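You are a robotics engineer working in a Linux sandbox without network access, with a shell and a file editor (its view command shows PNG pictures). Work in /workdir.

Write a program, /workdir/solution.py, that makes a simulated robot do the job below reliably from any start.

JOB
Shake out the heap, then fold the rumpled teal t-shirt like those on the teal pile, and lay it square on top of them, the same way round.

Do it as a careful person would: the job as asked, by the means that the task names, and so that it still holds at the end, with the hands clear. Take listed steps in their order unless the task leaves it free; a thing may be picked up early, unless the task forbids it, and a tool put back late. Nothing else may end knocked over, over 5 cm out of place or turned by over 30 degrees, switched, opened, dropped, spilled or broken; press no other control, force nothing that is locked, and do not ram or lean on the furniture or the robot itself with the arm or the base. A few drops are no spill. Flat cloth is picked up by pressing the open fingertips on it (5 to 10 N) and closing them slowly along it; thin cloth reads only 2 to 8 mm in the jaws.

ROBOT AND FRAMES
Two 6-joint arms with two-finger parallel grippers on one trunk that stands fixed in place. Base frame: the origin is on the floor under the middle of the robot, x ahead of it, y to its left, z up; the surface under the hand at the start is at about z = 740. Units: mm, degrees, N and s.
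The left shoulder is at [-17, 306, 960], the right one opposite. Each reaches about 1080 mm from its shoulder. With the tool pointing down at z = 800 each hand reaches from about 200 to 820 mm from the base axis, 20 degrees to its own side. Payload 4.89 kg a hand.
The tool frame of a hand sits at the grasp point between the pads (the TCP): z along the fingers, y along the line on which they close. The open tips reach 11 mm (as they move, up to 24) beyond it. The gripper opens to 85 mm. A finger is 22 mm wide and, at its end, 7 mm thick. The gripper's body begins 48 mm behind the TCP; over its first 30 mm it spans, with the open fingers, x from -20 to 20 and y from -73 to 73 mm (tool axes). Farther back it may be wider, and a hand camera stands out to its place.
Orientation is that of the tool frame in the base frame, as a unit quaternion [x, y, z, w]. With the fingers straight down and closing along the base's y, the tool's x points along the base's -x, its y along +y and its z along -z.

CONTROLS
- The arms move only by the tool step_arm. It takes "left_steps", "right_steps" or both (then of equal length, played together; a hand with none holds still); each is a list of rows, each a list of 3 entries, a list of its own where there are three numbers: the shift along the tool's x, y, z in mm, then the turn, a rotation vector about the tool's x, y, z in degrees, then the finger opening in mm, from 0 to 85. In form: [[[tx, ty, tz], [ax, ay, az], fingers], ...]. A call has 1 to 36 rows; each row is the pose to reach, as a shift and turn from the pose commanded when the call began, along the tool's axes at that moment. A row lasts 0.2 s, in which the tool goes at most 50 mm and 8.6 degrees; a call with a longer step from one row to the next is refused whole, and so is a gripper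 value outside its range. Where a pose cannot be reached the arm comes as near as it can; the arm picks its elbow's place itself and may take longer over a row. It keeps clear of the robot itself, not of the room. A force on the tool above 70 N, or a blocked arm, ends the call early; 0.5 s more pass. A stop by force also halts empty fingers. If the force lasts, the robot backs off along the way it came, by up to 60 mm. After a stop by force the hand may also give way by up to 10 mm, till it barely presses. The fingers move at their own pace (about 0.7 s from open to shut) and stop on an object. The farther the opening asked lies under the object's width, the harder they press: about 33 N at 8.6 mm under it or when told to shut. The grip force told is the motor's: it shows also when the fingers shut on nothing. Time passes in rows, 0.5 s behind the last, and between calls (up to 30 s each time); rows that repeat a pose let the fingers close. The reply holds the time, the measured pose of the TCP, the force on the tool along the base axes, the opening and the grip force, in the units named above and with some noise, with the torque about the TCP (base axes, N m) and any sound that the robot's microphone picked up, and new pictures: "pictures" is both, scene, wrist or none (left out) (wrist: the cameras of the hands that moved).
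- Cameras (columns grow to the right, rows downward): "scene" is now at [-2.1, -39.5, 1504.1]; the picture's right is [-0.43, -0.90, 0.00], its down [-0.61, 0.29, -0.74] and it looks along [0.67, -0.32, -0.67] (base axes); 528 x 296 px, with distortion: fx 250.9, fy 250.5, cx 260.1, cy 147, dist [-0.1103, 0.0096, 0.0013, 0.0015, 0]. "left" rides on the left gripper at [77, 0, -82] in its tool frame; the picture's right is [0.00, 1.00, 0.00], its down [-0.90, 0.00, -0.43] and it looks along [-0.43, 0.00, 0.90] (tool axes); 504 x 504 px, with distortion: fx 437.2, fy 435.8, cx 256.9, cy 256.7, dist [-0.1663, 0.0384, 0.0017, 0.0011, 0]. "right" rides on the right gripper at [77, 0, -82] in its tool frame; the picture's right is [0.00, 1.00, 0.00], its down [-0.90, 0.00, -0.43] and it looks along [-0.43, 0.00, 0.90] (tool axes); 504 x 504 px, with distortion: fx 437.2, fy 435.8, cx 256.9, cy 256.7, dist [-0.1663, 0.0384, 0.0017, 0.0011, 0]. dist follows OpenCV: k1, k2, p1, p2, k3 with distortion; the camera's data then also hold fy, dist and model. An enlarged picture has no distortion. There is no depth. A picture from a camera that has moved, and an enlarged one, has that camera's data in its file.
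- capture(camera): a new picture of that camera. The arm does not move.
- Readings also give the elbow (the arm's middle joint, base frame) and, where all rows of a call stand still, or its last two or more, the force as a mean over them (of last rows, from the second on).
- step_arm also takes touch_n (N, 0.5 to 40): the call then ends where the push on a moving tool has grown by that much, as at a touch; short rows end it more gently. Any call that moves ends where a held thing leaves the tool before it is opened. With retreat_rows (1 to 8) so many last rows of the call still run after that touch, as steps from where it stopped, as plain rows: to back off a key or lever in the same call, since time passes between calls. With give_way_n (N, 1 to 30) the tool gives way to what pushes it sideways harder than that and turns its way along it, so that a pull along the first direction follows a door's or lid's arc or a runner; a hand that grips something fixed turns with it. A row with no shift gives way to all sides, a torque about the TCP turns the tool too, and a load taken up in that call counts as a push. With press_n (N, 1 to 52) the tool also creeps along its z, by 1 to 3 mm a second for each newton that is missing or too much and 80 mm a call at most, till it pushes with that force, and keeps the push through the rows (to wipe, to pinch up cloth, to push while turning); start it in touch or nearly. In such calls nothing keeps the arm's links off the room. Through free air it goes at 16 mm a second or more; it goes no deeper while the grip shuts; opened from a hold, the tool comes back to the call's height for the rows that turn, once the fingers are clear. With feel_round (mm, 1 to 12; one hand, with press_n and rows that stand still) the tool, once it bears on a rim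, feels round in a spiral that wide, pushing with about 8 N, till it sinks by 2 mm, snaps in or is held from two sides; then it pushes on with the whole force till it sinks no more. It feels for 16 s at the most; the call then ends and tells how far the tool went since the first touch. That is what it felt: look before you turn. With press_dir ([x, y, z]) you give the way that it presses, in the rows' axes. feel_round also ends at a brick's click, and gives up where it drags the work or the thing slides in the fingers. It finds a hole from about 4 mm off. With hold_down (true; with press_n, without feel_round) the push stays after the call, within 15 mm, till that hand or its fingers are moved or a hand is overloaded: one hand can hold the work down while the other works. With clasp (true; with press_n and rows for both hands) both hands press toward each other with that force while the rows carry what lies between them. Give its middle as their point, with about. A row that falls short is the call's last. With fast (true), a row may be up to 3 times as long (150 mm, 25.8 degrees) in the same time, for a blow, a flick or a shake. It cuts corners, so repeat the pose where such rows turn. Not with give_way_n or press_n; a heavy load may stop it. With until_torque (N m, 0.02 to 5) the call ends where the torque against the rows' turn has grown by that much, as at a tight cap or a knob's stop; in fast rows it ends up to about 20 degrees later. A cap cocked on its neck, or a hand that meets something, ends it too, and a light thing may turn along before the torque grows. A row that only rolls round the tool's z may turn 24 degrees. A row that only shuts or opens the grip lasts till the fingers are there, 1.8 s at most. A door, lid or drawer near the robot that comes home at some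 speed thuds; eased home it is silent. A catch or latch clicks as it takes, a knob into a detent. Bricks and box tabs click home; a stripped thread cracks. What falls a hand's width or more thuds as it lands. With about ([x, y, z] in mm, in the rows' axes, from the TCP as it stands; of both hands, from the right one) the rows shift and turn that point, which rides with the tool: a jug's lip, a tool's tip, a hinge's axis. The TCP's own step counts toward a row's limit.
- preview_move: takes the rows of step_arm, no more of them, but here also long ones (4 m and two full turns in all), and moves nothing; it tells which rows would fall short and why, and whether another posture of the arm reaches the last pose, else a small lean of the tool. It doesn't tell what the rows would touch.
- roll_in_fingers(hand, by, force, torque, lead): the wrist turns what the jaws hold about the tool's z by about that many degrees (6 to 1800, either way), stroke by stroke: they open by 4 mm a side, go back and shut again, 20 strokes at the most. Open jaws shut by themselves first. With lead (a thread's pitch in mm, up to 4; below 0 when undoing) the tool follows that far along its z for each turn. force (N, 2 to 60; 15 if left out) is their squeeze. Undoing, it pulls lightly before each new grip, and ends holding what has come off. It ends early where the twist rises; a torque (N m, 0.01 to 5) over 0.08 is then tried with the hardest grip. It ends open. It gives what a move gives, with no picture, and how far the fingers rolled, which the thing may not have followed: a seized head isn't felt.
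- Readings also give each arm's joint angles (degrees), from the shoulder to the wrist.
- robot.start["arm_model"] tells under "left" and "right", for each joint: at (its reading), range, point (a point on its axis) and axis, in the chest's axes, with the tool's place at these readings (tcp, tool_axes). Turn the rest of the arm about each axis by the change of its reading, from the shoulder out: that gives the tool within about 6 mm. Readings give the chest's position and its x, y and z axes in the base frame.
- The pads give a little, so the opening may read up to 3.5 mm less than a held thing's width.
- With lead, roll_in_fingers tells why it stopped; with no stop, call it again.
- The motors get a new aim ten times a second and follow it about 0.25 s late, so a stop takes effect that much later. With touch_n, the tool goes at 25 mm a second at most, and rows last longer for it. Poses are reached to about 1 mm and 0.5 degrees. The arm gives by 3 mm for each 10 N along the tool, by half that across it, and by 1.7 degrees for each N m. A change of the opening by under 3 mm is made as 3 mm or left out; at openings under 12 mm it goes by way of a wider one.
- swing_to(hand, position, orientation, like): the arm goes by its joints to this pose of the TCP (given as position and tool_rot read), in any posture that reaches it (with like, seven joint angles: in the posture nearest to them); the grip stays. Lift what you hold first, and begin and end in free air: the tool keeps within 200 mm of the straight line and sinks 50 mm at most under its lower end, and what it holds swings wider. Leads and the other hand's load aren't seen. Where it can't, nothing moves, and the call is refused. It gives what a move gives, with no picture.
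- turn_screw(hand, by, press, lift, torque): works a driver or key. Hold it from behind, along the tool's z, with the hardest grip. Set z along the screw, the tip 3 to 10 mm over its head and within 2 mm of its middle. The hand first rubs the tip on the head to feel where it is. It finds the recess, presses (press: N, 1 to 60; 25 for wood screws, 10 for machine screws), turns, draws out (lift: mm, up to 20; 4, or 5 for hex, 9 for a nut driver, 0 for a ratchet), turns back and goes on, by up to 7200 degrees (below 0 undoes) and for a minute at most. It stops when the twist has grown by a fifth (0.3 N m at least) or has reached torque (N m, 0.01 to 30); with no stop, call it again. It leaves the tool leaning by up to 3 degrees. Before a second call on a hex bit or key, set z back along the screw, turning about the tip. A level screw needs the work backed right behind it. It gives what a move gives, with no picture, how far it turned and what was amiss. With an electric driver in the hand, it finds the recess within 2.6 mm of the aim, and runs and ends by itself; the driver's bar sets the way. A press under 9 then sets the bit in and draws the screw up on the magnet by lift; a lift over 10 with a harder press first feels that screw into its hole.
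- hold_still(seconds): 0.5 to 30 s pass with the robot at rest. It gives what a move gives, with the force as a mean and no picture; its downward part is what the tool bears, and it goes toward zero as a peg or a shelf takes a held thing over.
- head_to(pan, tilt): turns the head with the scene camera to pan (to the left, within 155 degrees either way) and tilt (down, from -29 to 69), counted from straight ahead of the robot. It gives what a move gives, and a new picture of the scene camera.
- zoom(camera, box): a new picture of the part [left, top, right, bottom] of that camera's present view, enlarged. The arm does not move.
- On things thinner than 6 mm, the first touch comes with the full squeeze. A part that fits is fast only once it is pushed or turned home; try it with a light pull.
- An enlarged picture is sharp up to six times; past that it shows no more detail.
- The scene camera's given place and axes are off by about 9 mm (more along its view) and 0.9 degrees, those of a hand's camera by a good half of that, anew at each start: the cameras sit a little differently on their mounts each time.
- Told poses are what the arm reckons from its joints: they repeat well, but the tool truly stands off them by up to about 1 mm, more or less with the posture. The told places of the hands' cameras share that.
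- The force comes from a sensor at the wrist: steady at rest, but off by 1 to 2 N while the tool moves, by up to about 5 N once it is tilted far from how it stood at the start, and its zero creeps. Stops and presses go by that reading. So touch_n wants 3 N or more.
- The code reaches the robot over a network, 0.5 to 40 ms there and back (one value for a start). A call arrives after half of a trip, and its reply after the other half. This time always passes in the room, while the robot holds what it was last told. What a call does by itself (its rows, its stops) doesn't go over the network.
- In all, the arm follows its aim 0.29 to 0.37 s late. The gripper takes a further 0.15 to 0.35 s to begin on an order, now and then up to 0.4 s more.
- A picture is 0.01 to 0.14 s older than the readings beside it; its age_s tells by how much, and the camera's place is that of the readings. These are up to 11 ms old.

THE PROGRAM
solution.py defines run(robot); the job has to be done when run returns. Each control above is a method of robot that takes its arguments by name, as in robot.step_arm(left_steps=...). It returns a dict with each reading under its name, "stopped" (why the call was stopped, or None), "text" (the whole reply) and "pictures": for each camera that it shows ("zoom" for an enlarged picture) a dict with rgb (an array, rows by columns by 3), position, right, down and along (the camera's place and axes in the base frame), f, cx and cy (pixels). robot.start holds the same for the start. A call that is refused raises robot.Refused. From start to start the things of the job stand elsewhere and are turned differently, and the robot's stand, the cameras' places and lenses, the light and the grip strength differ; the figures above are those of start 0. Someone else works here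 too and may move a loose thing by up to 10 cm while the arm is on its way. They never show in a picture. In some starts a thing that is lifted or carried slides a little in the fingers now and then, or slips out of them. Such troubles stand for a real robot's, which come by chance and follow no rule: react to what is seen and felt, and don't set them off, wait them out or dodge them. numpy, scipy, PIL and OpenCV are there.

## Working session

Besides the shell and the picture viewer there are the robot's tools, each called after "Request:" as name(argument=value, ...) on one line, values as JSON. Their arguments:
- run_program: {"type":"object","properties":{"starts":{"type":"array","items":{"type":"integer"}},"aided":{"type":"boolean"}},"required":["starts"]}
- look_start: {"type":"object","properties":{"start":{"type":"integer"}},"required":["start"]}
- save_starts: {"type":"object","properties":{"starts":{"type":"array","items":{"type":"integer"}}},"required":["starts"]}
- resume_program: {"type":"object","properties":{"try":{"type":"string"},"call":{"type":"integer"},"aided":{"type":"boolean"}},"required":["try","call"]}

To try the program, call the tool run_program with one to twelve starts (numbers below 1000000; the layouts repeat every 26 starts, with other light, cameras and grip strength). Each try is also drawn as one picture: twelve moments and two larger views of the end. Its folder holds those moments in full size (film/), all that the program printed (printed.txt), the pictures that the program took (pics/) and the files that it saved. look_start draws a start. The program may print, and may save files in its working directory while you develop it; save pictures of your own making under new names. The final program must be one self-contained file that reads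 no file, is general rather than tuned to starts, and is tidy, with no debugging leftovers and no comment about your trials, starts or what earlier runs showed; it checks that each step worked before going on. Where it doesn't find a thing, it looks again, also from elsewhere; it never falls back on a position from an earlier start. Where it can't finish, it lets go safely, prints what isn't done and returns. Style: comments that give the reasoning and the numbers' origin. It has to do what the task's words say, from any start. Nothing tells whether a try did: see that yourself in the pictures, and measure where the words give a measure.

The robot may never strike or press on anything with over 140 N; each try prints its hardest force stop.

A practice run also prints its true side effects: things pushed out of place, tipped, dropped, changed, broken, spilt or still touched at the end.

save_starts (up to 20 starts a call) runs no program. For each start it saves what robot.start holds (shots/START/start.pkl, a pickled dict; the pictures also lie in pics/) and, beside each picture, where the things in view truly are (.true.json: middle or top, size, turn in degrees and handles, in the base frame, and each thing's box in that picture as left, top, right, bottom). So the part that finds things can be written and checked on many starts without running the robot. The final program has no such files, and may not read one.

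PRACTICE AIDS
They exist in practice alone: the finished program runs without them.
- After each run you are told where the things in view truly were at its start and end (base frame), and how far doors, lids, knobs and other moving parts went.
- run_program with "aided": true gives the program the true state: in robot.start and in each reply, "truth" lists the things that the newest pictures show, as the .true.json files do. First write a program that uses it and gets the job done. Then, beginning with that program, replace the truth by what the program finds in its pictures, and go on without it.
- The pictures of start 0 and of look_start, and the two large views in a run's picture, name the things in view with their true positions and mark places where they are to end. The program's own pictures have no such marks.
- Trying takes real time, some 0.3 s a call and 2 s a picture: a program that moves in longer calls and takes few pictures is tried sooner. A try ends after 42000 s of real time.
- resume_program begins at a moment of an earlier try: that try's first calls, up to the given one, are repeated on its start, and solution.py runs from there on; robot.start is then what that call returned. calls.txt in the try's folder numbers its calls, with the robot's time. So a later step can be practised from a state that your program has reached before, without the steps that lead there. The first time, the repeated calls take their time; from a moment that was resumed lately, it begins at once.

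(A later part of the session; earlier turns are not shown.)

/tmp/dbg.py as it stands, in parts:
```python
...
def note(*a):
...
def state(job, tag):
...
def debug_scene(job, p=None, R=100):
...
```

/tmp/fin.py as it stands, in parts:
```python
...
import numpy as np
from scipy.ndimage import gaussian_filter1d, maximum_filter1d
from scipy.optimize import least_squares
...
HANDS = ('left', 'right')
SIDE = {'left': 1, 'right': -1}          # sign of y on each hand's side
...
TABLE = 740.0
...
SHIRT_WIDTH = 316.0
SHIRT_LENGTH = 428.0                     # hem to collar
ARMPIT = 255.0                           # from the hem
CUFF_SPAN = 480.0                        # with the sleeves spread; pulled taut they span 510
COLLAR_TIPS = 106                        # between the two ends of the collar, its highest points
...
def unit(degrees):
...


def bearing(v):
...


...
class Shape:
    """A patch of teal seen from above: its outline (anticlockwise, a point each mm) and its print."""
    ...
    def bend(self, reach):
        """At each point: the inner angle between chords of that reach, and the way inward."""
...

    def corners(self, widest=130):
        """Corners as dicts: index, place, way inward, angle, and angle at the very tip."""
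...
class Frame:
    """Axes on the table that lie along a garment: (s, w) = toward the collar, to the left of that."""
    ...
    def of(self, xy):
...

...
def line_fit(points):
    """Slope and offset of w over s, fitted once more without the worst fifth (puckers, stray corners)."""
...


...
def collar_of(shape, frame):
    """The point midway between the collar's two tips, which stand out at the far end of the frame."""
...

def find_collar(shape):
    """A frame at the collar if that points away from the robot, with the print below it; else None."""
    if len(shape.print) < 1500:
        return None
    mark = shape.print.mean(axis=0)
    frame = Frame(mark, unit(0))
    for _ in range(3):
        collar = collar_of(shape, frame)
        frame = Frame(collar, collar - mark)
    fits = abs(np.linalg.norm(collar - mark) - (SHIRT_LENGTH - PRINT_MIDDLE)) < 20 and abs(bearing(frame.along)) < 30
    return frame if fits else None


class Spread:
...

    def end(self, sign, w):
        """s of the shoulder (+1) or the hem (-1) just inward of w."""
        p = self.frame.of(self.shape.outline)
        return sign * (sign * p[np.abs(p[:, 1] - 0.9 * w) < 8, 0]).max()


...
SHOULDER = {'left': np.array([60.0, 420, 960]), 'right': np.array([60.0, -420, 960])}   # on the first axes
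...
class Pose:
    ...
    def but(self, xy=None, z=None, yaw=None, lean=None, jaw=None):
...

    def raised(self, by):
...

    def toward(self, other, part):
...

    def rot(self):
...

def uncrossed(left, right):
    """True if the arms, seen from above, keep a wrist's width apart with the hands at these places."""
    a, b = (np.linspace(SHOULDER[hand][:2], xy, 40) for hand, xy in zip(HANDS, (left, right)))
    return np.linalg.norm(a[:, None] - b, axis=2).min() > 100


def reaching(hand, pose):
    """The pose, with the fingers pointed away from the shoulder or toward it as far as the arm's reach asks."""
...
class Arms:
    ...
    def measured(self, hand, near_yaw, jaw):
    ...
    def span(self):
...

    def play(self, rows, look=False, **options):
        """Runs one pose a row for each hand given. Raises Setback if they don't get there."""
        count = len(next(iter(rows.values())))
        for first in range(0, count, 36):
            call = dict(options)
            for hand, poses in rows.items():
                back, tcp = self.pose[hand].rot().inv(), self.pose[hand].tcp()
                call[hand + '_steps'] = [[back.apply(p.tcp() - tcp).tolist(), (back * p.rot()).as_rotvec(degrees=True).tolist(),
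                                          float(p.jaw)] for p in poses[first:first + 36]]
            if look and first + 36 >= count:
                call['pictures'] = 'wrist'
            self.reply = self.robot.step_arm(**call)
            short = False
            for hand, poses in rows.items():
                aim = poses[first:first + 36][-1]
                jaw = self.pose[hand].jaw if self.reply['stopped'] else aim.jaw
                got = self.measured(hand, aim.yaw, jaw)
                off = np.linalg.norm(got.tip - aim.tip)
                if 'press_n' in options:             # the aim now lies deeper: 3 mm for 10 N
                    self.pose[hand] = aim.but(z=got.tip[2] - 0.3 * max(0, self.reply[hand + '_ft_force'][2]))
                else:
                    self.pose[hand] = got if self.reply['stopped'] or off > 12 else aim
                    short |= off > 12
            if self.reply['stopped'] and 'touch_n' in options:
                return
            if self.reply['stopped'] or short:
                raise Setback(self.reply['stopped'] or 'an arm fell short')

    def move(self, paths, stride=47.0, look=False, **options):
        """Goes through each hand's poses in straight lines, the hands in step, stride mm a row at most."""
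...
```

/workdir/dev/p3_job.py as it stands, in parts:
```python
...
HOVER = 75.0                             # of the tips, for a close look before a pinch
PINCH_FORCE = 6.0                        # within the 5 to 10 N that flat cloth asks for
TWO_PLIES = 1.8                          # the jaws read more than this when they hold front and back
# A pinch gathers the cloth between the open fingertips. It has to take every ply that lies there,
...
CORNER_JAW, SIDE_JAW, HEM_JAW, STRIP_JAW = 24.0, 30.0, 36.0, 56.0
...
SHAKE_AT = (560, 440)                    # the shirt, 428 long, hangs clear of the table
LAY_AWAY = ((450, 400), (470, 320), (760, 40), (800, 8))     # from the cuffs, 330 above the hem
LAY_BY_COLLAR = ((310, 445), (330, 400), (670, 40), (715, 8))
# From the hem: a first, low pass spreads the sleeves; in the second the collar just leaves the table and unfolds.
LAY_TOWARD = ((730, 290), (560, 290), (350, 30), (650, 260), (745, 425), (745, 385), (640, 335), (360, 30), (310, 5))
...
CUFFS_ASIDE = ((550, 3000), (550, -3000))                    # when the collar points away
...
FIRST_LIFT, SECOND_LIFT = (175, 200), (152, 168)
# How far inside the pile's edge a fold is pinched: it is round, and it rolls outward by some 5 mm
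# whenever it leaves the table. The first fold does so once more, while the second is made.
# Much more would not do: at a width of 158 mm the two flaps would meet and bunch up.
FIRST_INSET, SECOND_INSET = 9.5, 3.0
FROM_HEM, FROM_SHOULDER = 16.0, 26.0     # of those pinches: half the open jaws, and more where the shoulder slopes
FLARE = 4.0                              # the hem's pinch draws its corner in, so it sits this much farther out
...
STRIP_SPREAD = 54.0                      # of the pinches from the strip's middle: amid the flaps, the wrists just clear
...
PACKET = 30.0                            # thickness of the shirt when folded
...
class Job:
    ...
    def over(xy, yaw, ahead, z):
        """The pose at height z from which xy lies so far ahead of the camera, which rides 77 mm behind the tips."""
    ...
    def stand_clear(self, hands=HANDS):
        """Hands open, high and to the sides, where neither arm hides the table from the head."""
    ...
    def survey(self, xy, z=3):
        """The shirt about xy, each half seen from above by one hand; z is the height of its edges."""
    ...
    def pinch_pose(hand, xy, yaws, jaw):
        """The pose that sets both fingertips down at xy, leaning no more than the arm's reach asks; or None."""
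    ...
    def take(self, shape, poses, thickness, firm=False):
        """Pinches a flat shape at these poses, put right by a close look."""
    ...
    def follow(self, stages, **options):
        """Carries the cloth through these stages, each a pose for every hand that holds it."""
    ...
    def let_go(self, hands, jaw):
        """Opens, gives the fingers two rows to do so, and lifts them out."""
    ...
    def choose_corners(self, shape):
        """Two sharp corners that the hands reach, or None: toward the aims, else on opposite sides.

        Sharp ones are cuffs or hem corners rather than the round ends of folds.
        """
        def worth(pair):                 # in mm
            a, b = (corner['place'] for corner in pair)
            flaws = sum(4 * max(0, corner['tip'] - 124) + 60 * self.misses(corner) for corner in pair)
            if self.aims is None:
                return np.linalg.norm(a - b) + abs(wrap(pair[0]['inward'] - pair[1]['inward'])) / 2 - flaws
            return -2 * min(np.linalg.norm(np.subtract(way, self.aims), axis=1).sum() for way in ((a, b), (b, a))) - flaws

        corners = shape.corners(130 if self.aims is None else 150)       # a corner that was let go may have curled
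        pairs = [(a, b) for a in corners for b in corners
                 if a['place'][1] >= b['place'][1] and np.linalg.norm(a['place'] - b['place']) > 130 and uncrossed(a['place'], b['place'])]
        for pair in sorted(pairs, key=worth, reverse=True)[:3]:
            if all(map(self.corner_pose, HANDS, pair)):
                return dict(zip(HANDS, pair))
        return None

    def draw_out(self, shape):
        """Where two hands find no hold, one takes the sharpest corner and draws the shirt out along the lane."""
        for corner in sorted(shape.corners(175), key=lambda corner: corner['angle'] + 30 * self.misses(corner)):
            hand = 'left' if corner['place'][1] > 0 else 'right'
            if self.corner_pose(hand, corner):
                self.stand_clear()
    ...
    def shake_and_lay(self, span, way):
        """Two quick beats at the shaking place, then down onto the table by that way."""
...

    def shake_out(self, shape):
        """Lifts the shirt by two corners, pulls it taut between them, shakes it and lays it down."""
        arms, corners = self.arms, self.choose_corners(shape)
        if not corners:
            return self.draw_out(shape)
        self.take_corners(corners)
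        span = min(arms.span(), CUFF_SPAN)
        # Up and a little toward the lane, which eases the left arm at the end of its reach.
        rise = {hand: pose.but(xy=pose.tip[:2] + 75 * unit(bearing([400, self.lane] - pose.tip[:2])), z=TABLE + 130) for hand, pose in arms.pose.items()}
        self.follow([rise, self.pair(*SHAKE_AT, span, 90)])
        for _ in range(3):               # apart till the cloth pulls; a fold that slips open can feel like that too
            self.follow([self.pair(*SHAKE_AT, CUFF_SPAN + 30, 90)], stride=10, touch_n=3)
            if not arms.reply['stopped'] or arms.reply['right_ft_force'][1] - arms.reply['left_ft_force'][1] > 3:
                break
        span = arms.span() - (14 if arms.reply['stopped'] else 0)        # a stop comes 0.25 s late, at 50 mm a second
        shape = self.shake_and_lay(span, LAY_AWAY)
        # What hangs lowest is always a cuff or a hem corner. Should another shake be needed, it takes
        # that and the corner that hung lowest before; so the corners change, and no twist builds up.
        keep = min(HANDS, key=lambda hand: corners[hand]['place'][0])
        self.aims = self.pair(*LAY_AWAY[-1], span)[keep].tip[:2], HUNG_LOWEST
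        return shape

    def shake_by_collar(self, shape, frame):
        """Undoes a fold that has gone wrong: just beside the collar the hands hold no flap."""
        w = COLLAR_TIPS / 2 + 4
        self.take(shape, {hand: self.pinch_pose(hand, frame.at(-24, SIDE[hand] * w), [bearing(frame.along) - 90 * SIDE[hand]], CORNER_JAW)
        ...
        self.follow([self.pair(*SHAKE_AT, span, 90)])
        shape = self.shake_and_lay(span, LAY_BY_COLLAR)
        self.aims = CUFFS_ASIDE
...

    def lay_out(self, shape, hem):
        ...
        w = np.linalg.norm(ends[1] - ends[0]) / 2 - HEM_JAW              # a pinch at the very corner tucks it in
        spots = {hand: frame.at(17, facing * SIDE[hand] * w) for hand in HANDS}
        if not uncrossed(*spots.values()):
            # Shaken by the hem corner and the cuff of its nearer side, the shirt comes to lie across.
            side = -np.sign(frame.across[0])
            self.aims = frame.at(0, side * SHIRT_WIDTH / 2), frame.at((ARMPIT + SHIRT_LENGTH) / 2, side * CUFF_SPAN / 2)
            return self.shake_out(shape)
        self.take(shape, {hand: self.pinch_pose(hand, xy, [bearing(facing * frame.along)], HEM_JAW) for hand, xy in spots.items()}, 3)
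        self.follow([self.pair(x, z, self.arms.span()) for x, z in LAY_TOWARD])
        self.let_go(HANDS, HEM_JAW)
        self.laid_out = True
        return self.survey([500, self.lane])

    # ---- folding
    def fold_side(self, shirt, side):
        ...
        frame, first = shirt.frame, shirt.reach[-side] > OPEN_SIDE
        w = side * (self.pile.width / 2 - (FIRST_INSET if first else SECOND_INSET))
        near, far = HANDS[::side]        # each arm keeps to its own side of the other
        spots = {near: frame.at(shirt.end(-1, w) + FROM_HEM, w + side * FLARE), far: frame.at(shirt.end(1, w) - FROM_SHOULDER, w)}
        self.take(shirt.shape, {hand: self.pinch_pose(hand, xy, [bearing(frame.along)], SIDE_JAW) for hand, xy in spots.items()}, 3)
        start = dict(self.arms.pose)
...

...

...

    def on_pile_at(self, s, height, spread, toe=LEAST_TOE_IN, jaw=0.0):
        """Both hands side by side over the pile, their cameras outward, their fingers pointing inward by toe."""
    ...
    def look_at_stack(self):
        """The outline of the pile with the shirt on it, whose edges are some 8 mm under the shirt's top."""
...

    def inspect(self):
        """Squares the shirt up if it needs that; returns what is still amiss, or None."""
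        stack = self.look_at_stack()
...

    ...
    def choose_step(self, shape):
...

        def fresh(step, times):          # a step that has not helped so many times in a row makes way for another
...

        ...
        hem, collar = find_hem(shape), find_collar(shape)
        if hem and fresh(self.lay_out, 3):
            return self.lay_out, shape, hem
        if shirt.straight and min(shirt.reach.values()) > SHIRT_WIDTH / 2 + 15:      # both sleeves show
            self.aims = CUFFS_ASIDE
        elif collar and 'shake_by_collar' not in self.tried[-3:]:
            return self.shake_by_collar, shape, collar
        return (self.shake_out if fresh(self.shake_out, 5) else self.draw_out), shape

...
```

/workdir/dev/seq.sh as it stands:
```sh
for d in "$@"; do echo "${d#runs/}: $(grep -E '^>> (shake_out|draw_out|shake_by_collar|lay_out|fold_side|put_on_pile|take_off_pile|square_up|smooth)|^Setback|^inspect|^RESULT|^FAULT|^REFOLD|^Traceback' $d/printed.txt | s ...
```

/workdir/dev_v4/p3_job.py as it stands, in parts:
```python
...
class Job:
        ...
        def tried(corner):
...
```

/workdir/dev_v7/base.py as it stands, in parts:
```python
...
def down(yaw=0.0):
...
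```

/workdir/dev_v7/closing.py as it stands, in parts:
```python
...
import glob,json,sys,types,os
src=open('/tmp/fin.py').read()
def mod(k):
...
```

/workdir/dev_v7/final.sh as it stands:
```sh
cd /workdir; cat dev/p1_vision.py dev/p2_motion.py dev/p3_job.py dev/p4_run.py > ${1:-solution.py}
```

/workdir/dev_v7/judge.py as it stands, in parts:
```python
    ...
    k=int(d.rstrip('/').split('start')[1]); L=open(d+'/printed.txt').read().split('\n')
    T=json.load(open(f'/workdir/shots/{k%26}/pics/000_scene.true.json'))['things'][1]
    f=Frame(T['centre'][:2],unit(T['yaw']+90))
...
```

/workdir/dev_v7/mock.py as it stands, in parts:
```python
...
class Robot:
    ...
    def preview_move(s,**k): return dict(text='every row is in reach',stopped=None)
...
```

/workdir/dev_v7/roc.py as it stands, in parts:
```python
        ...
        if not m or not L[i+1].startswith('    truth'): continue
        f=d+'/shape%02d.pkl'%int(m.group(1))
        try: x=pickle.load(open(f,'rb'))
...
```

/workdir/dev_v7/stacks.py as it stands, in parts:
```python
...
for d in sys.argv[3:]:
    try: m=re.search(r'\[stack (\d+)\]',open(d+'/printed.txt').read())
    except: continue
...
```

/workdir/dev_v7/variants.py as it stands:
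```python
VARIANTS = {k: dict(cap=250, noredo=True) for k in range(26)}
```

```bash
cd /workdir && cp -r dev dev_v8 && python3 - <<'EOF'
def edit(p,pairs):
    s=open(p).read()
    for a,b in pairs:
        assert s.count(a)==1,(a,s.count(a)); s=s.replace(a,b)
    open(p,'w').write(s)
edit('dev/p1_vision.py',[
('''def find_collar(shape):
''','''def collar_tips(shape, frame):
    """w of the outermost sharp points, left and right, about the collar at the far end of the frame; or None."""
    p = frame.of(shape.outline)
    collar = frame.of(collar_of(shape, frame))
    angle = shape.bend(7)[0]
    sharp = (angle < 140) & (angle == minimum_filter1d(angle, 13, mode='wrap'))
    w = p[sharp & (p[:, 0] > collar[0] - 16) & (np.abs(p[:, 1] - collar[1]) < COLLAR_TIPS / 2 + 12), 1]
    return (w.max(), w.min()) if len(w) > 1 else None


def find_collar(shape):
'''),
("gaussian_filter1d, maximum_filter1d","gaussian_filter1d, maximum_filter1d, minimum_filter1d"),
('''    def end(self, sign, w):
''','''    def edge(self, side, s):
        """How far from the axis a side that is folded under lies at s."""
        p = self.frame.of(self.shape.outline) * [1, side]
        return np.polyval(line_fit(p[(p[:, 1] > 0) & (np.abs(p[:, 0] - self.length / 2) < 0.4 * self.length)]), s)

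    def end(self, sign, w):
'''),
])
edit('dev/p2_motion.py',[
('''def uncrossed(left, right):
    """True if the arms, seen from above, keep a wrist's width apart with the hands at these places."""
    a, b = (np.linspace(SHOULDER[hand][:2], xy, 40) for hand, xy in zip(HANDS, (left, right)))
    return np.linalg.norm(a[:, None] - b, axis=2).min() > 100
''','''def uncrossed(left, right):
    """True if the arms, seen from above, keep a wrist's width apart at these places, and more than if they swapped."""
    def gap(*places):
        a, b = (np.linspace(SHOULDER[hand][:2], xy, 40) for hand, xy in zip(HANDS, places))
        return np.linalg.norm(a[:, None] - b, axis=2).min()
    return gap(left, right) > max(100, gap(right, left) - 30)
'''),
('''    def play(self, rows, look=False, **options):
''','''    def steps(self, hand, poses):
        """The poses as the robot takes them: shifts and turns in the hand's present axes."""
        back, tcp = self.pose[hand].rot().inv(), self.pose[hand].tcp()
        return [[back.apply(p.tcp() - tcp).tolist(), (back * p.rot()).as_rotvec(degrees=True).tolist(), float(p.jaw)] for p in poses]

    def keep_apart(self, stages):
        """Asks the robot, without moving, whether the arms stay clear of each other through these stages."""
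        stages = [self.pose] + stages
        rows = {hand + '_steps': self.steps(hand, [a[hand].toward(b[hand], k / 6) for a, b in zip(stages, stages[1:]) for k in range(1, 7)])
                for hand in HANDS}
        return 'other arm' not in self.robot.preview_move(**rows)['text']

    def play(self, rows, look=False, **options):
'''),
('''            call = dict(options)
            for hand, poses in rows.items():
                back, tcp = self.pose[hand].rot().inv(), self.pose[hand].tcp()
                call[hand + '_steps'] = [[back.apply(p.tcp() - tcp).tolist(), (back * p.rot()).as_rotvec(degrees=True).tolist(),
                                          float(p.jaw)] for p in poses[first:first + 36]]
''','''            call = dict(options, **{hand + '_steps': self.steps(hand, poses[first:first + 36]) for hand, poses in rows.items()})
'''),
])
edit('dev/p3_job.py',[
("LAY_BY_COLLAR = ((310, 445), (330, 400), (670, 40), (715, 8))","LAY_NEAR = ((310, 445), (330, 400), (670, 40), (715, 8))     # from the collar or a side, all within easy reach"),
("shape = self.shake_and_lay(span, LAY_BY_COLLAR)","shape = self.shake_and_lay(span, LAY_NEAR)"),
("""# How far inside the pile's edge a fold is pinched: it is round, and it rolls outward by some 5 mm
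# whenever it leaves the table. The first fold does so once more, while the second is made.
# Much more would not do: at a width of 158 mm the two flaps would meet and bunch up.
FIRST_INSET, SECOND_INSET = 9.5, 3.0""","""# A fold is round, and it rolls outward by some 5 mm whenever it leaves the table. So the first is
# pinched inside the pile's edge, and the second less than the pile's width from where the first lies.
# Much less would not do: at a width of 158 mm the two flaps would meet and bunch up.
FIRST_INSET, SECOND_INSET = 8.5, 5.0"""),
('''        corners = shape.corners(130 if self.aims is None else 150)       # a corner that was let go may have curled
        pairs = [(a, b) for a in corners for b in corners
                 if a['place'][1] >= b['place'][1] and np.linalg.norm(a['place'] - b['place']) > 130 and uncrossed(a['place'], b['place'])]
        for pair in sorted(pairs, key=worth, reverse=True)[:3]:
            if all(map(self.corner_pose, HANDS, pair)):
                return dict(zip(HANDS, pair))
        return None
''','''        corners = shape.corners(130 if self.aims is None else 150)       # a corner that was let go may have curled
        pairs = [(a, b) for a in corners for b in corners if np.linalg.norm(a['place'] - b['place']) > 130 and uncrossed(a['place'], b['place'])]
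        for pair in sorted(pairs, key=worth, reverse=True)[:4]:
            poses = dict(zip(HANDS, map(self.corner_pose, HANDS, pair)))
            if all(poses.values()) and self.arms.keep_apart([{hand: pose.raised(130) for hand, pose in poses.items()}, poses] + self.way_up(poses)):
                return dict(zip(HANDS, pair))
        return None

    def way_up(self, poses):
        """From the table to the shaking place; first a little toward the lane, which eases the left arm at the end of its reach."""
        rise = {hand: pose.but(xy=pose.tip[:2] + 75 * unit(bearing([400, self.lane] - pose.tip[:2])), z=TABLE + 130) for hand, pose in poses.items()}
        return [rise, self.pair(*SHAKE_AT, min(np.linalg.norm(poses['left'].tip - poses['right'].tip), CUFF_SPAN), 90)]
'''),
('''    def shake_out(self, shape):
        """Lifts the shirt by two corners, pulls it taut between them, shakes it and lays it down."""
''','''    def shake_out(self, shape, way=LAY_AWAY):
        """Lifts the shirt by two corners, pulls it taut between them, shakes it and lays it down by that way."""
'''),
('''        span = min(arms.span(), CUFF_SPAN)
        # Up and a little toward the lane, which eases the left arm at the end of its reach.
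        rise = {hand: pose.but(xy=pose.tip[:2] + 75 * unit(bearing([400, self.lane] - pose.tip[:2])), z=TABLE + 130) for hand, pose in arms.pose.items()}
        self.follow([rise, self.pair(*SHAKE_AT, span, 90)])
''','''        self.follow(self.way_up(arms.pose))
'''),
("        shape = self.shake_and_lay(span, LAY_AWAY)\n","        shape = self.shake_and_lay(span, way)\n"),
("self.aims = self.pair(*LAY_AWAY[-1], span)[keep]","self.aims = self.pair(*way[-1], span)[keep]"),
('''        spots = {hand: frame.at(17, facing * SIDE[hand] * w) for hand in HANDS}
        if not uncrossed(*spots.values()):
            # Shaken by the hem corner and the cuff of its nearer side, the shirt comes to lie across.
            side = -np.sign(frame.across[0])
            self.aims = frame.at(0, side * SHIRT_WIDTH / 2), frame.at((ARMPIT + SHIRT_LENGTH) / 2, side * CUFF_SPAN / 2)
            return self.shake_out(shape)
        self.take(shape, {hand: self.pinch_pose(hand, xy, [bearing(facing * frame.along)], HEM_JAW) for hand, xy in spots.items()}, 3)
        self.follow([self.pair(x, z, self.arms.span()) for x, z in LAY_TOWARD])
        self.let_go(HANDS, HEM_JAW)
        self.laid_out = True
        return self.survey([500, self.lane])
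''','''        # Where the arms would have to cross for that, the shirt is first laid out face down, then turned.
        hem_near = abs(bearing(frame.along)) < 45
        for way in (facing,) if hem_near else (facing, -facing):
            spots = {hand: frame.at(17, way * SIDE[hand] * w) for hand in HANDS}
            poses = {hand: self.pinch_pose(hand, xy, [bearing(way * frame.along)], HEM_JAW) for hand, xy in spots.items()}
            stages = [self.pair(x, z, 2 * w) for x, z in LAY_TOWARD]
            if (uncrossed(*spots.values()) and all(poses.values())
                    and self.arms.keep_apart([{hand: pose.raised(HOVER) for hand, pose in poses.items()}, poses, stages[0]])):
                self.take(shape, poses, 3)
                self.follow([self.pair(x, z, self.arms.span()) for x, z in LAY_TOWARD])
                self.let_go(HANDS, HEM_JAW)
                self.laid_out = True
                return self.survey([500, self.lane])
        # Shaken by its right side, it comes to lie across, with the hem where the hands may change over.
        right_cuff, left_cuff = (frame.at((ARMPIT + SHIRT_LENGTH) / 2, side * CUFF_SPAN / 2) for side in (-1, 1))
        self.aims = right_cuff, frame.at(0, -SHIRT_WIDTH / 2) if hem_near else left_cuff
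        return self.shake_out(shape, LAY_NEAR if hem_near else LAY_AWAY)
'''),
('''        w = side * (self.pile.width / 2 - (FIRST_INSET if first else SECOND_INSET))
        near, far = HANDS[::side]        # each arm keeps to its own side of the other
        spots = {near: frame.at(shirt.end(-1, w) + FROM_HEM, w + side * FLARE), far: frame.at(shirt.end(1, w) - FROM_SHOULDER, w)}
''','''        half = self.pile.width / 2
        if first:
            at_hem = at_shoulder = half - FIRST_INSET
        else:                            # within bounds, or the collar would not stay in the middle
            at_hem, at_shoulder = (np.clip(2 * half - SECOND_INSET - shirt.edge(-side, s), half - 9, half + 4) for s in (0, shirt.length))
        near, far = HANDS[::side]        # each arm keeps to its own side of the other
        spots = {near: frame.at(shirt.end(-1, side * at_hem) + FROM_HEM, side * (at_hem + FLARE)),
                 far: frame.at(shirt.end(1, side * at_shoulder) - FROM_SHOULDER, side * at_shoulder)}
'''),
('''        if hem and fresh(self.lay_out, 3):
            return self.lay_out, shape, hem
        if shirt.straight and min(shirt.reach.values()) > SHIRT_WIDTH / 2 + 15:      # both sleeves show
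            self.aims = CUFFS_ASIDE
        elif collar and 'shake_by_collar' not in self.tried[-3:]:
''','''        # Just laid out face up and yet too short: the hem is rolled, and stays so while it is held.
        rolled = collar and not shirt.straight and self.tried[-1] == 'lay_out'
        if hem and not rolled and fresh(self.lay_out, 4):
            return self.lay_out, shape, hem
        if rolled or (shirt.straight and min(shirt.reach.values()) > SHIRT_WIDTH / 2 + 15):      # or both sleeves show
            self.aims = CUFFS_ASIDE
        elif collar and shirt.straight and 'shake_by_collar' not in self.tried[-3:]:
'''),
('''    def inspect(self):
''','''    def smooth(self, stack, tips, by):
        """Pulls out a pleat that runs down from the collar: the fingertips press on both shoulders and part."""
        s = self.pile.frame.of(collar_of(stack, self.pile.frame))[0] - 42    # both open fingertips then stand on cloth

        def at(hand, height, out=0):
            return self.on_pile_at(s, height, STRIP_SPREAD + 4 + SIDE[hand] * np.mean(tips) + out, jaw=CORNER_JAW)[hand]

        self.arms.move({hand: [at(hand, 150, 30), at(hand, PACKET + 25), at(hand, PACKET)] for hand in HANDS})
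        self.arms.play({hand: [at(hand, PACKET, out) for out in np.r_[np.zeros(6), np.linspace(0, by / 2, 6)]] for hand in HANDS}, press_n=SMOOTH_FORCE)
        self.arms.move({hand: [at(hand, PACKET + 25, by / 2), at(hand, 150, 30)] for hand in HANDS})

    def inspect(self):
'''),
("TWO_PLIES = 1.8 ","SMOOTH_FORCE = 3.0                       # the least that the wrist feels reliably; more would drag the plies beneath\nTWO_PLIES = 1.8 "),
])
EOF
cat > dev/p9_smooth.py <<'EOF'

import types
def run(robot):
    job = Job(robot)
    t = [t for t in robot.start.get('truth', [])]
    k = round(robot.start['t'], 1); print('t', k)
    xy, yaw, w, l, top = RESUMED[min(RESUMED, key=lambda q: abs(q - k))]
    f = Frame(xy, unit(yaw)); box = np.array([f.at(a * l / 2, b * w / 2) for a, b in ((-1, -1), (1, -1), (1, 1), (-1, 1))])
    job.pile = types.SimpleNamespace(frame=f, width=w, length=l, shape=types.SimpleNamespace(outline=np.concatenate([np.linspace(a, b, 200) for a, b in zip(box, np.roll(box, -1, 0))])))
    job.pile_top = top; job.lane = 120
    job.arms.pose['right'] = job.arms.measured('right', 90, 24); job.arms.pose['left'] = job.arms.measured('left', -70, 24)
    for _ in range(TIMES):
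        stack = job.look_at_stack(); tips = collar_tips(stack, f); note('tips', tips)
        if not tips or tips[0] - tips[1] > 97: break
        job.smooth(stack, tips, COLLAR_TIPS - (tips[0] - tips[1])); state(job, 'smoothed')
    stack = job.look_at_stack(); note('tips', collar_tips(stack, f))
    job.stand_clear(); debug_scene(job, [*xy, 800], 60)
    for _ in range(40): print(' ' * 100)
EOF
for d in 023_start160 022_start133 022_start131; do grep -E '^pile|^\[stack 8' runs/$d/printed.txt | head -3; awk '$2>148 && $2<166' runs/$d/calls.txt | tr '\n' ';'; echo; done
sh dev/final.sh /tmp/fin.py; python3 - <<'EOF'
import re,glob,numpy as np,pickle,json
exec(open('/tmp/fin.py').read())
def load(q):
    x=pickle.load(open(q,'rb')); return Shape(*x[:3],np.zeros(len(x[0]),bool))
out=[]
for d in sorted(glob.glob('/workdir/runs/01[456]_*')+glob.glob('/workdir/runs/02[123]_*')):
    k=int(d.split('start')[1]); T=json.load(open(f'/workdir/shots/{k%26}/pics/000_scene.true.json'))['things'][1]
    f=Frame(T['centre'][:2],unit(T['yaw']+90))
    for m in re.finditer(r'\[stack (\d+)\]',open(d+'/printed.txt').read()):
        t=collar_tips(load(d+'/shape%02d.pkl'%int(m.group(1))),f)
        out.append((round(t[0]-t[1]) if t else -1,d.split('/')[-1].replace('start','')+'/'+m.group(1)))
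print([o for o in sorted(out) if o[0]<99 or o[0]>107],len(out))
EOF
```

```text
pile [ 392.8 -333.7] -1.7 184.0 227.0 top 780.0 print 3553
pile [ 394.8 -332.2] -0.4 179.5 221.4 top 780.0 print 3698
[stack 8] real 2200 t 159 L z1022.8 F0.7 o23.6 g0 R z1134.3 F-0.9 o23.6 g0
53 150.5 s step_arm;54 150.5 s zoom;55 153.8 s step_arm;56 153.8 s zoom;57 156.5 s step_arm;58 159.4 s step_arm;59 162.2 s step_arm;60 163.7 s step_arm;
pile [ 425.9 -346.1] 3.3 181.7 229.2 top 776.2 print 3600
pile [ 428.  -346.1] 3.4 180.7 223.0 top 776.2 print 3705
[stack 8] real 1486 t 154 L z1023.1 F-0.6 o24.0 g0 R z1128.3 F0.2 o23.6 g0
53 148.6 s step_arm;54 148.6 s zoom;55 151.5 s step_arm;56 154.4 s step_arm;57 156.3 s step_arm;58 159.4 s step_arm;59 159.4 s zoom;
pile [ 420.2 -276.2] -21.4 185.6 231.5 top 776.6 print 3725
pile [ 421.4 -276.5] -19.8 181.6 223.7 top 776.6 print 3672
[stack 8] real 1527 t 160 L z1024.0 F0.6 o24.3 g0 R z1128.6 F-0.2 o24.0 g0
52 150.9 s step_arm;53 150.9 s zoom;54 154.2 s step_arm;55 154.2 s zoom;56 157.2 s step_arm;57 159.7 s step_arm;58 161.9 s step_arm;59 164.4 s step_arm;60 164.4 s zoom;
[(-1, '023_163/8'), (-1, '023_165/24'), (60, '016_82/14'), (79, '023_160/8'), (86, '015_63/15'), (86, '022_133/8'), (92, '016_78/9'), (93, '022_131/8'), (93, '022_146/8'), (94, '016_78/8'), (95, '022_144/8'), (97, '015_62/12'), (97, '023_175/8'), (98, '015_55/8'), (98, '015_61/8'), (98, '016_103/9'), (98, '016_85/9'), (114, '023_163/18')] 86
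```

```bash
cd /workdir; ls; ls dev; wc -l dev/p*.py; cat dev/build.sh dev/final.sh dev/variants.py
```

```text
__pycache__
dev
dev_v1
dev_v2
dev_v3
dev_v4
dev_v5
dev_v6
dev_v7
dev_v8
pics
runs
shots
solution.py
start0
view
again.py
base.py
build.sh
closing.py
decide.py
e1.py
e2.py
e3.py
e4.py
e5.py
final.sh
fing.py
fk.py
heaps.py
hems.py
judge.py
mock.py
mont.py
p1_vision.py
p2_motion.py
p3_job.py
p4_run.py
p7_piles.py
p8_starts.py
p9_debug.py
p9_grid.py
p9_probe.py
p9_smooth.py
probe.py
roc.py
seq.sh
sheet.py
stacks.py
strips.py
t1.py
variants.py
vis.py
widen.py
  388 dev/p1_vision.py
  171 dev/p2_motion.py
  644 dev/p3_job.py
    5 dev/p4_run.py
    1 dev/p7_piles.py
    2 dev/p8_starts.py
  134 dev/p9_debug.py
   29 dev/p9_grid.py
   34 dev/p9_probe.py
   18 dev/p9_smooth.py
   24 dev/probe.py
 1450 total
cd /workdir; cat dev/p1_vision.py dev/p2_motion.py dev/p3_job.py dev/p8_starts.py dev/variants.py dev/p9_debug.py > ${1:-solution.py}
cd /workdir; cat dev/p1_vision.py dev/p2_motion.py dev/p3_job.py dev/p4_run.py > ${1:-solution.py}
VARIANTS = {k: dict(cap=560, redo=True) for k in range(26)}
```

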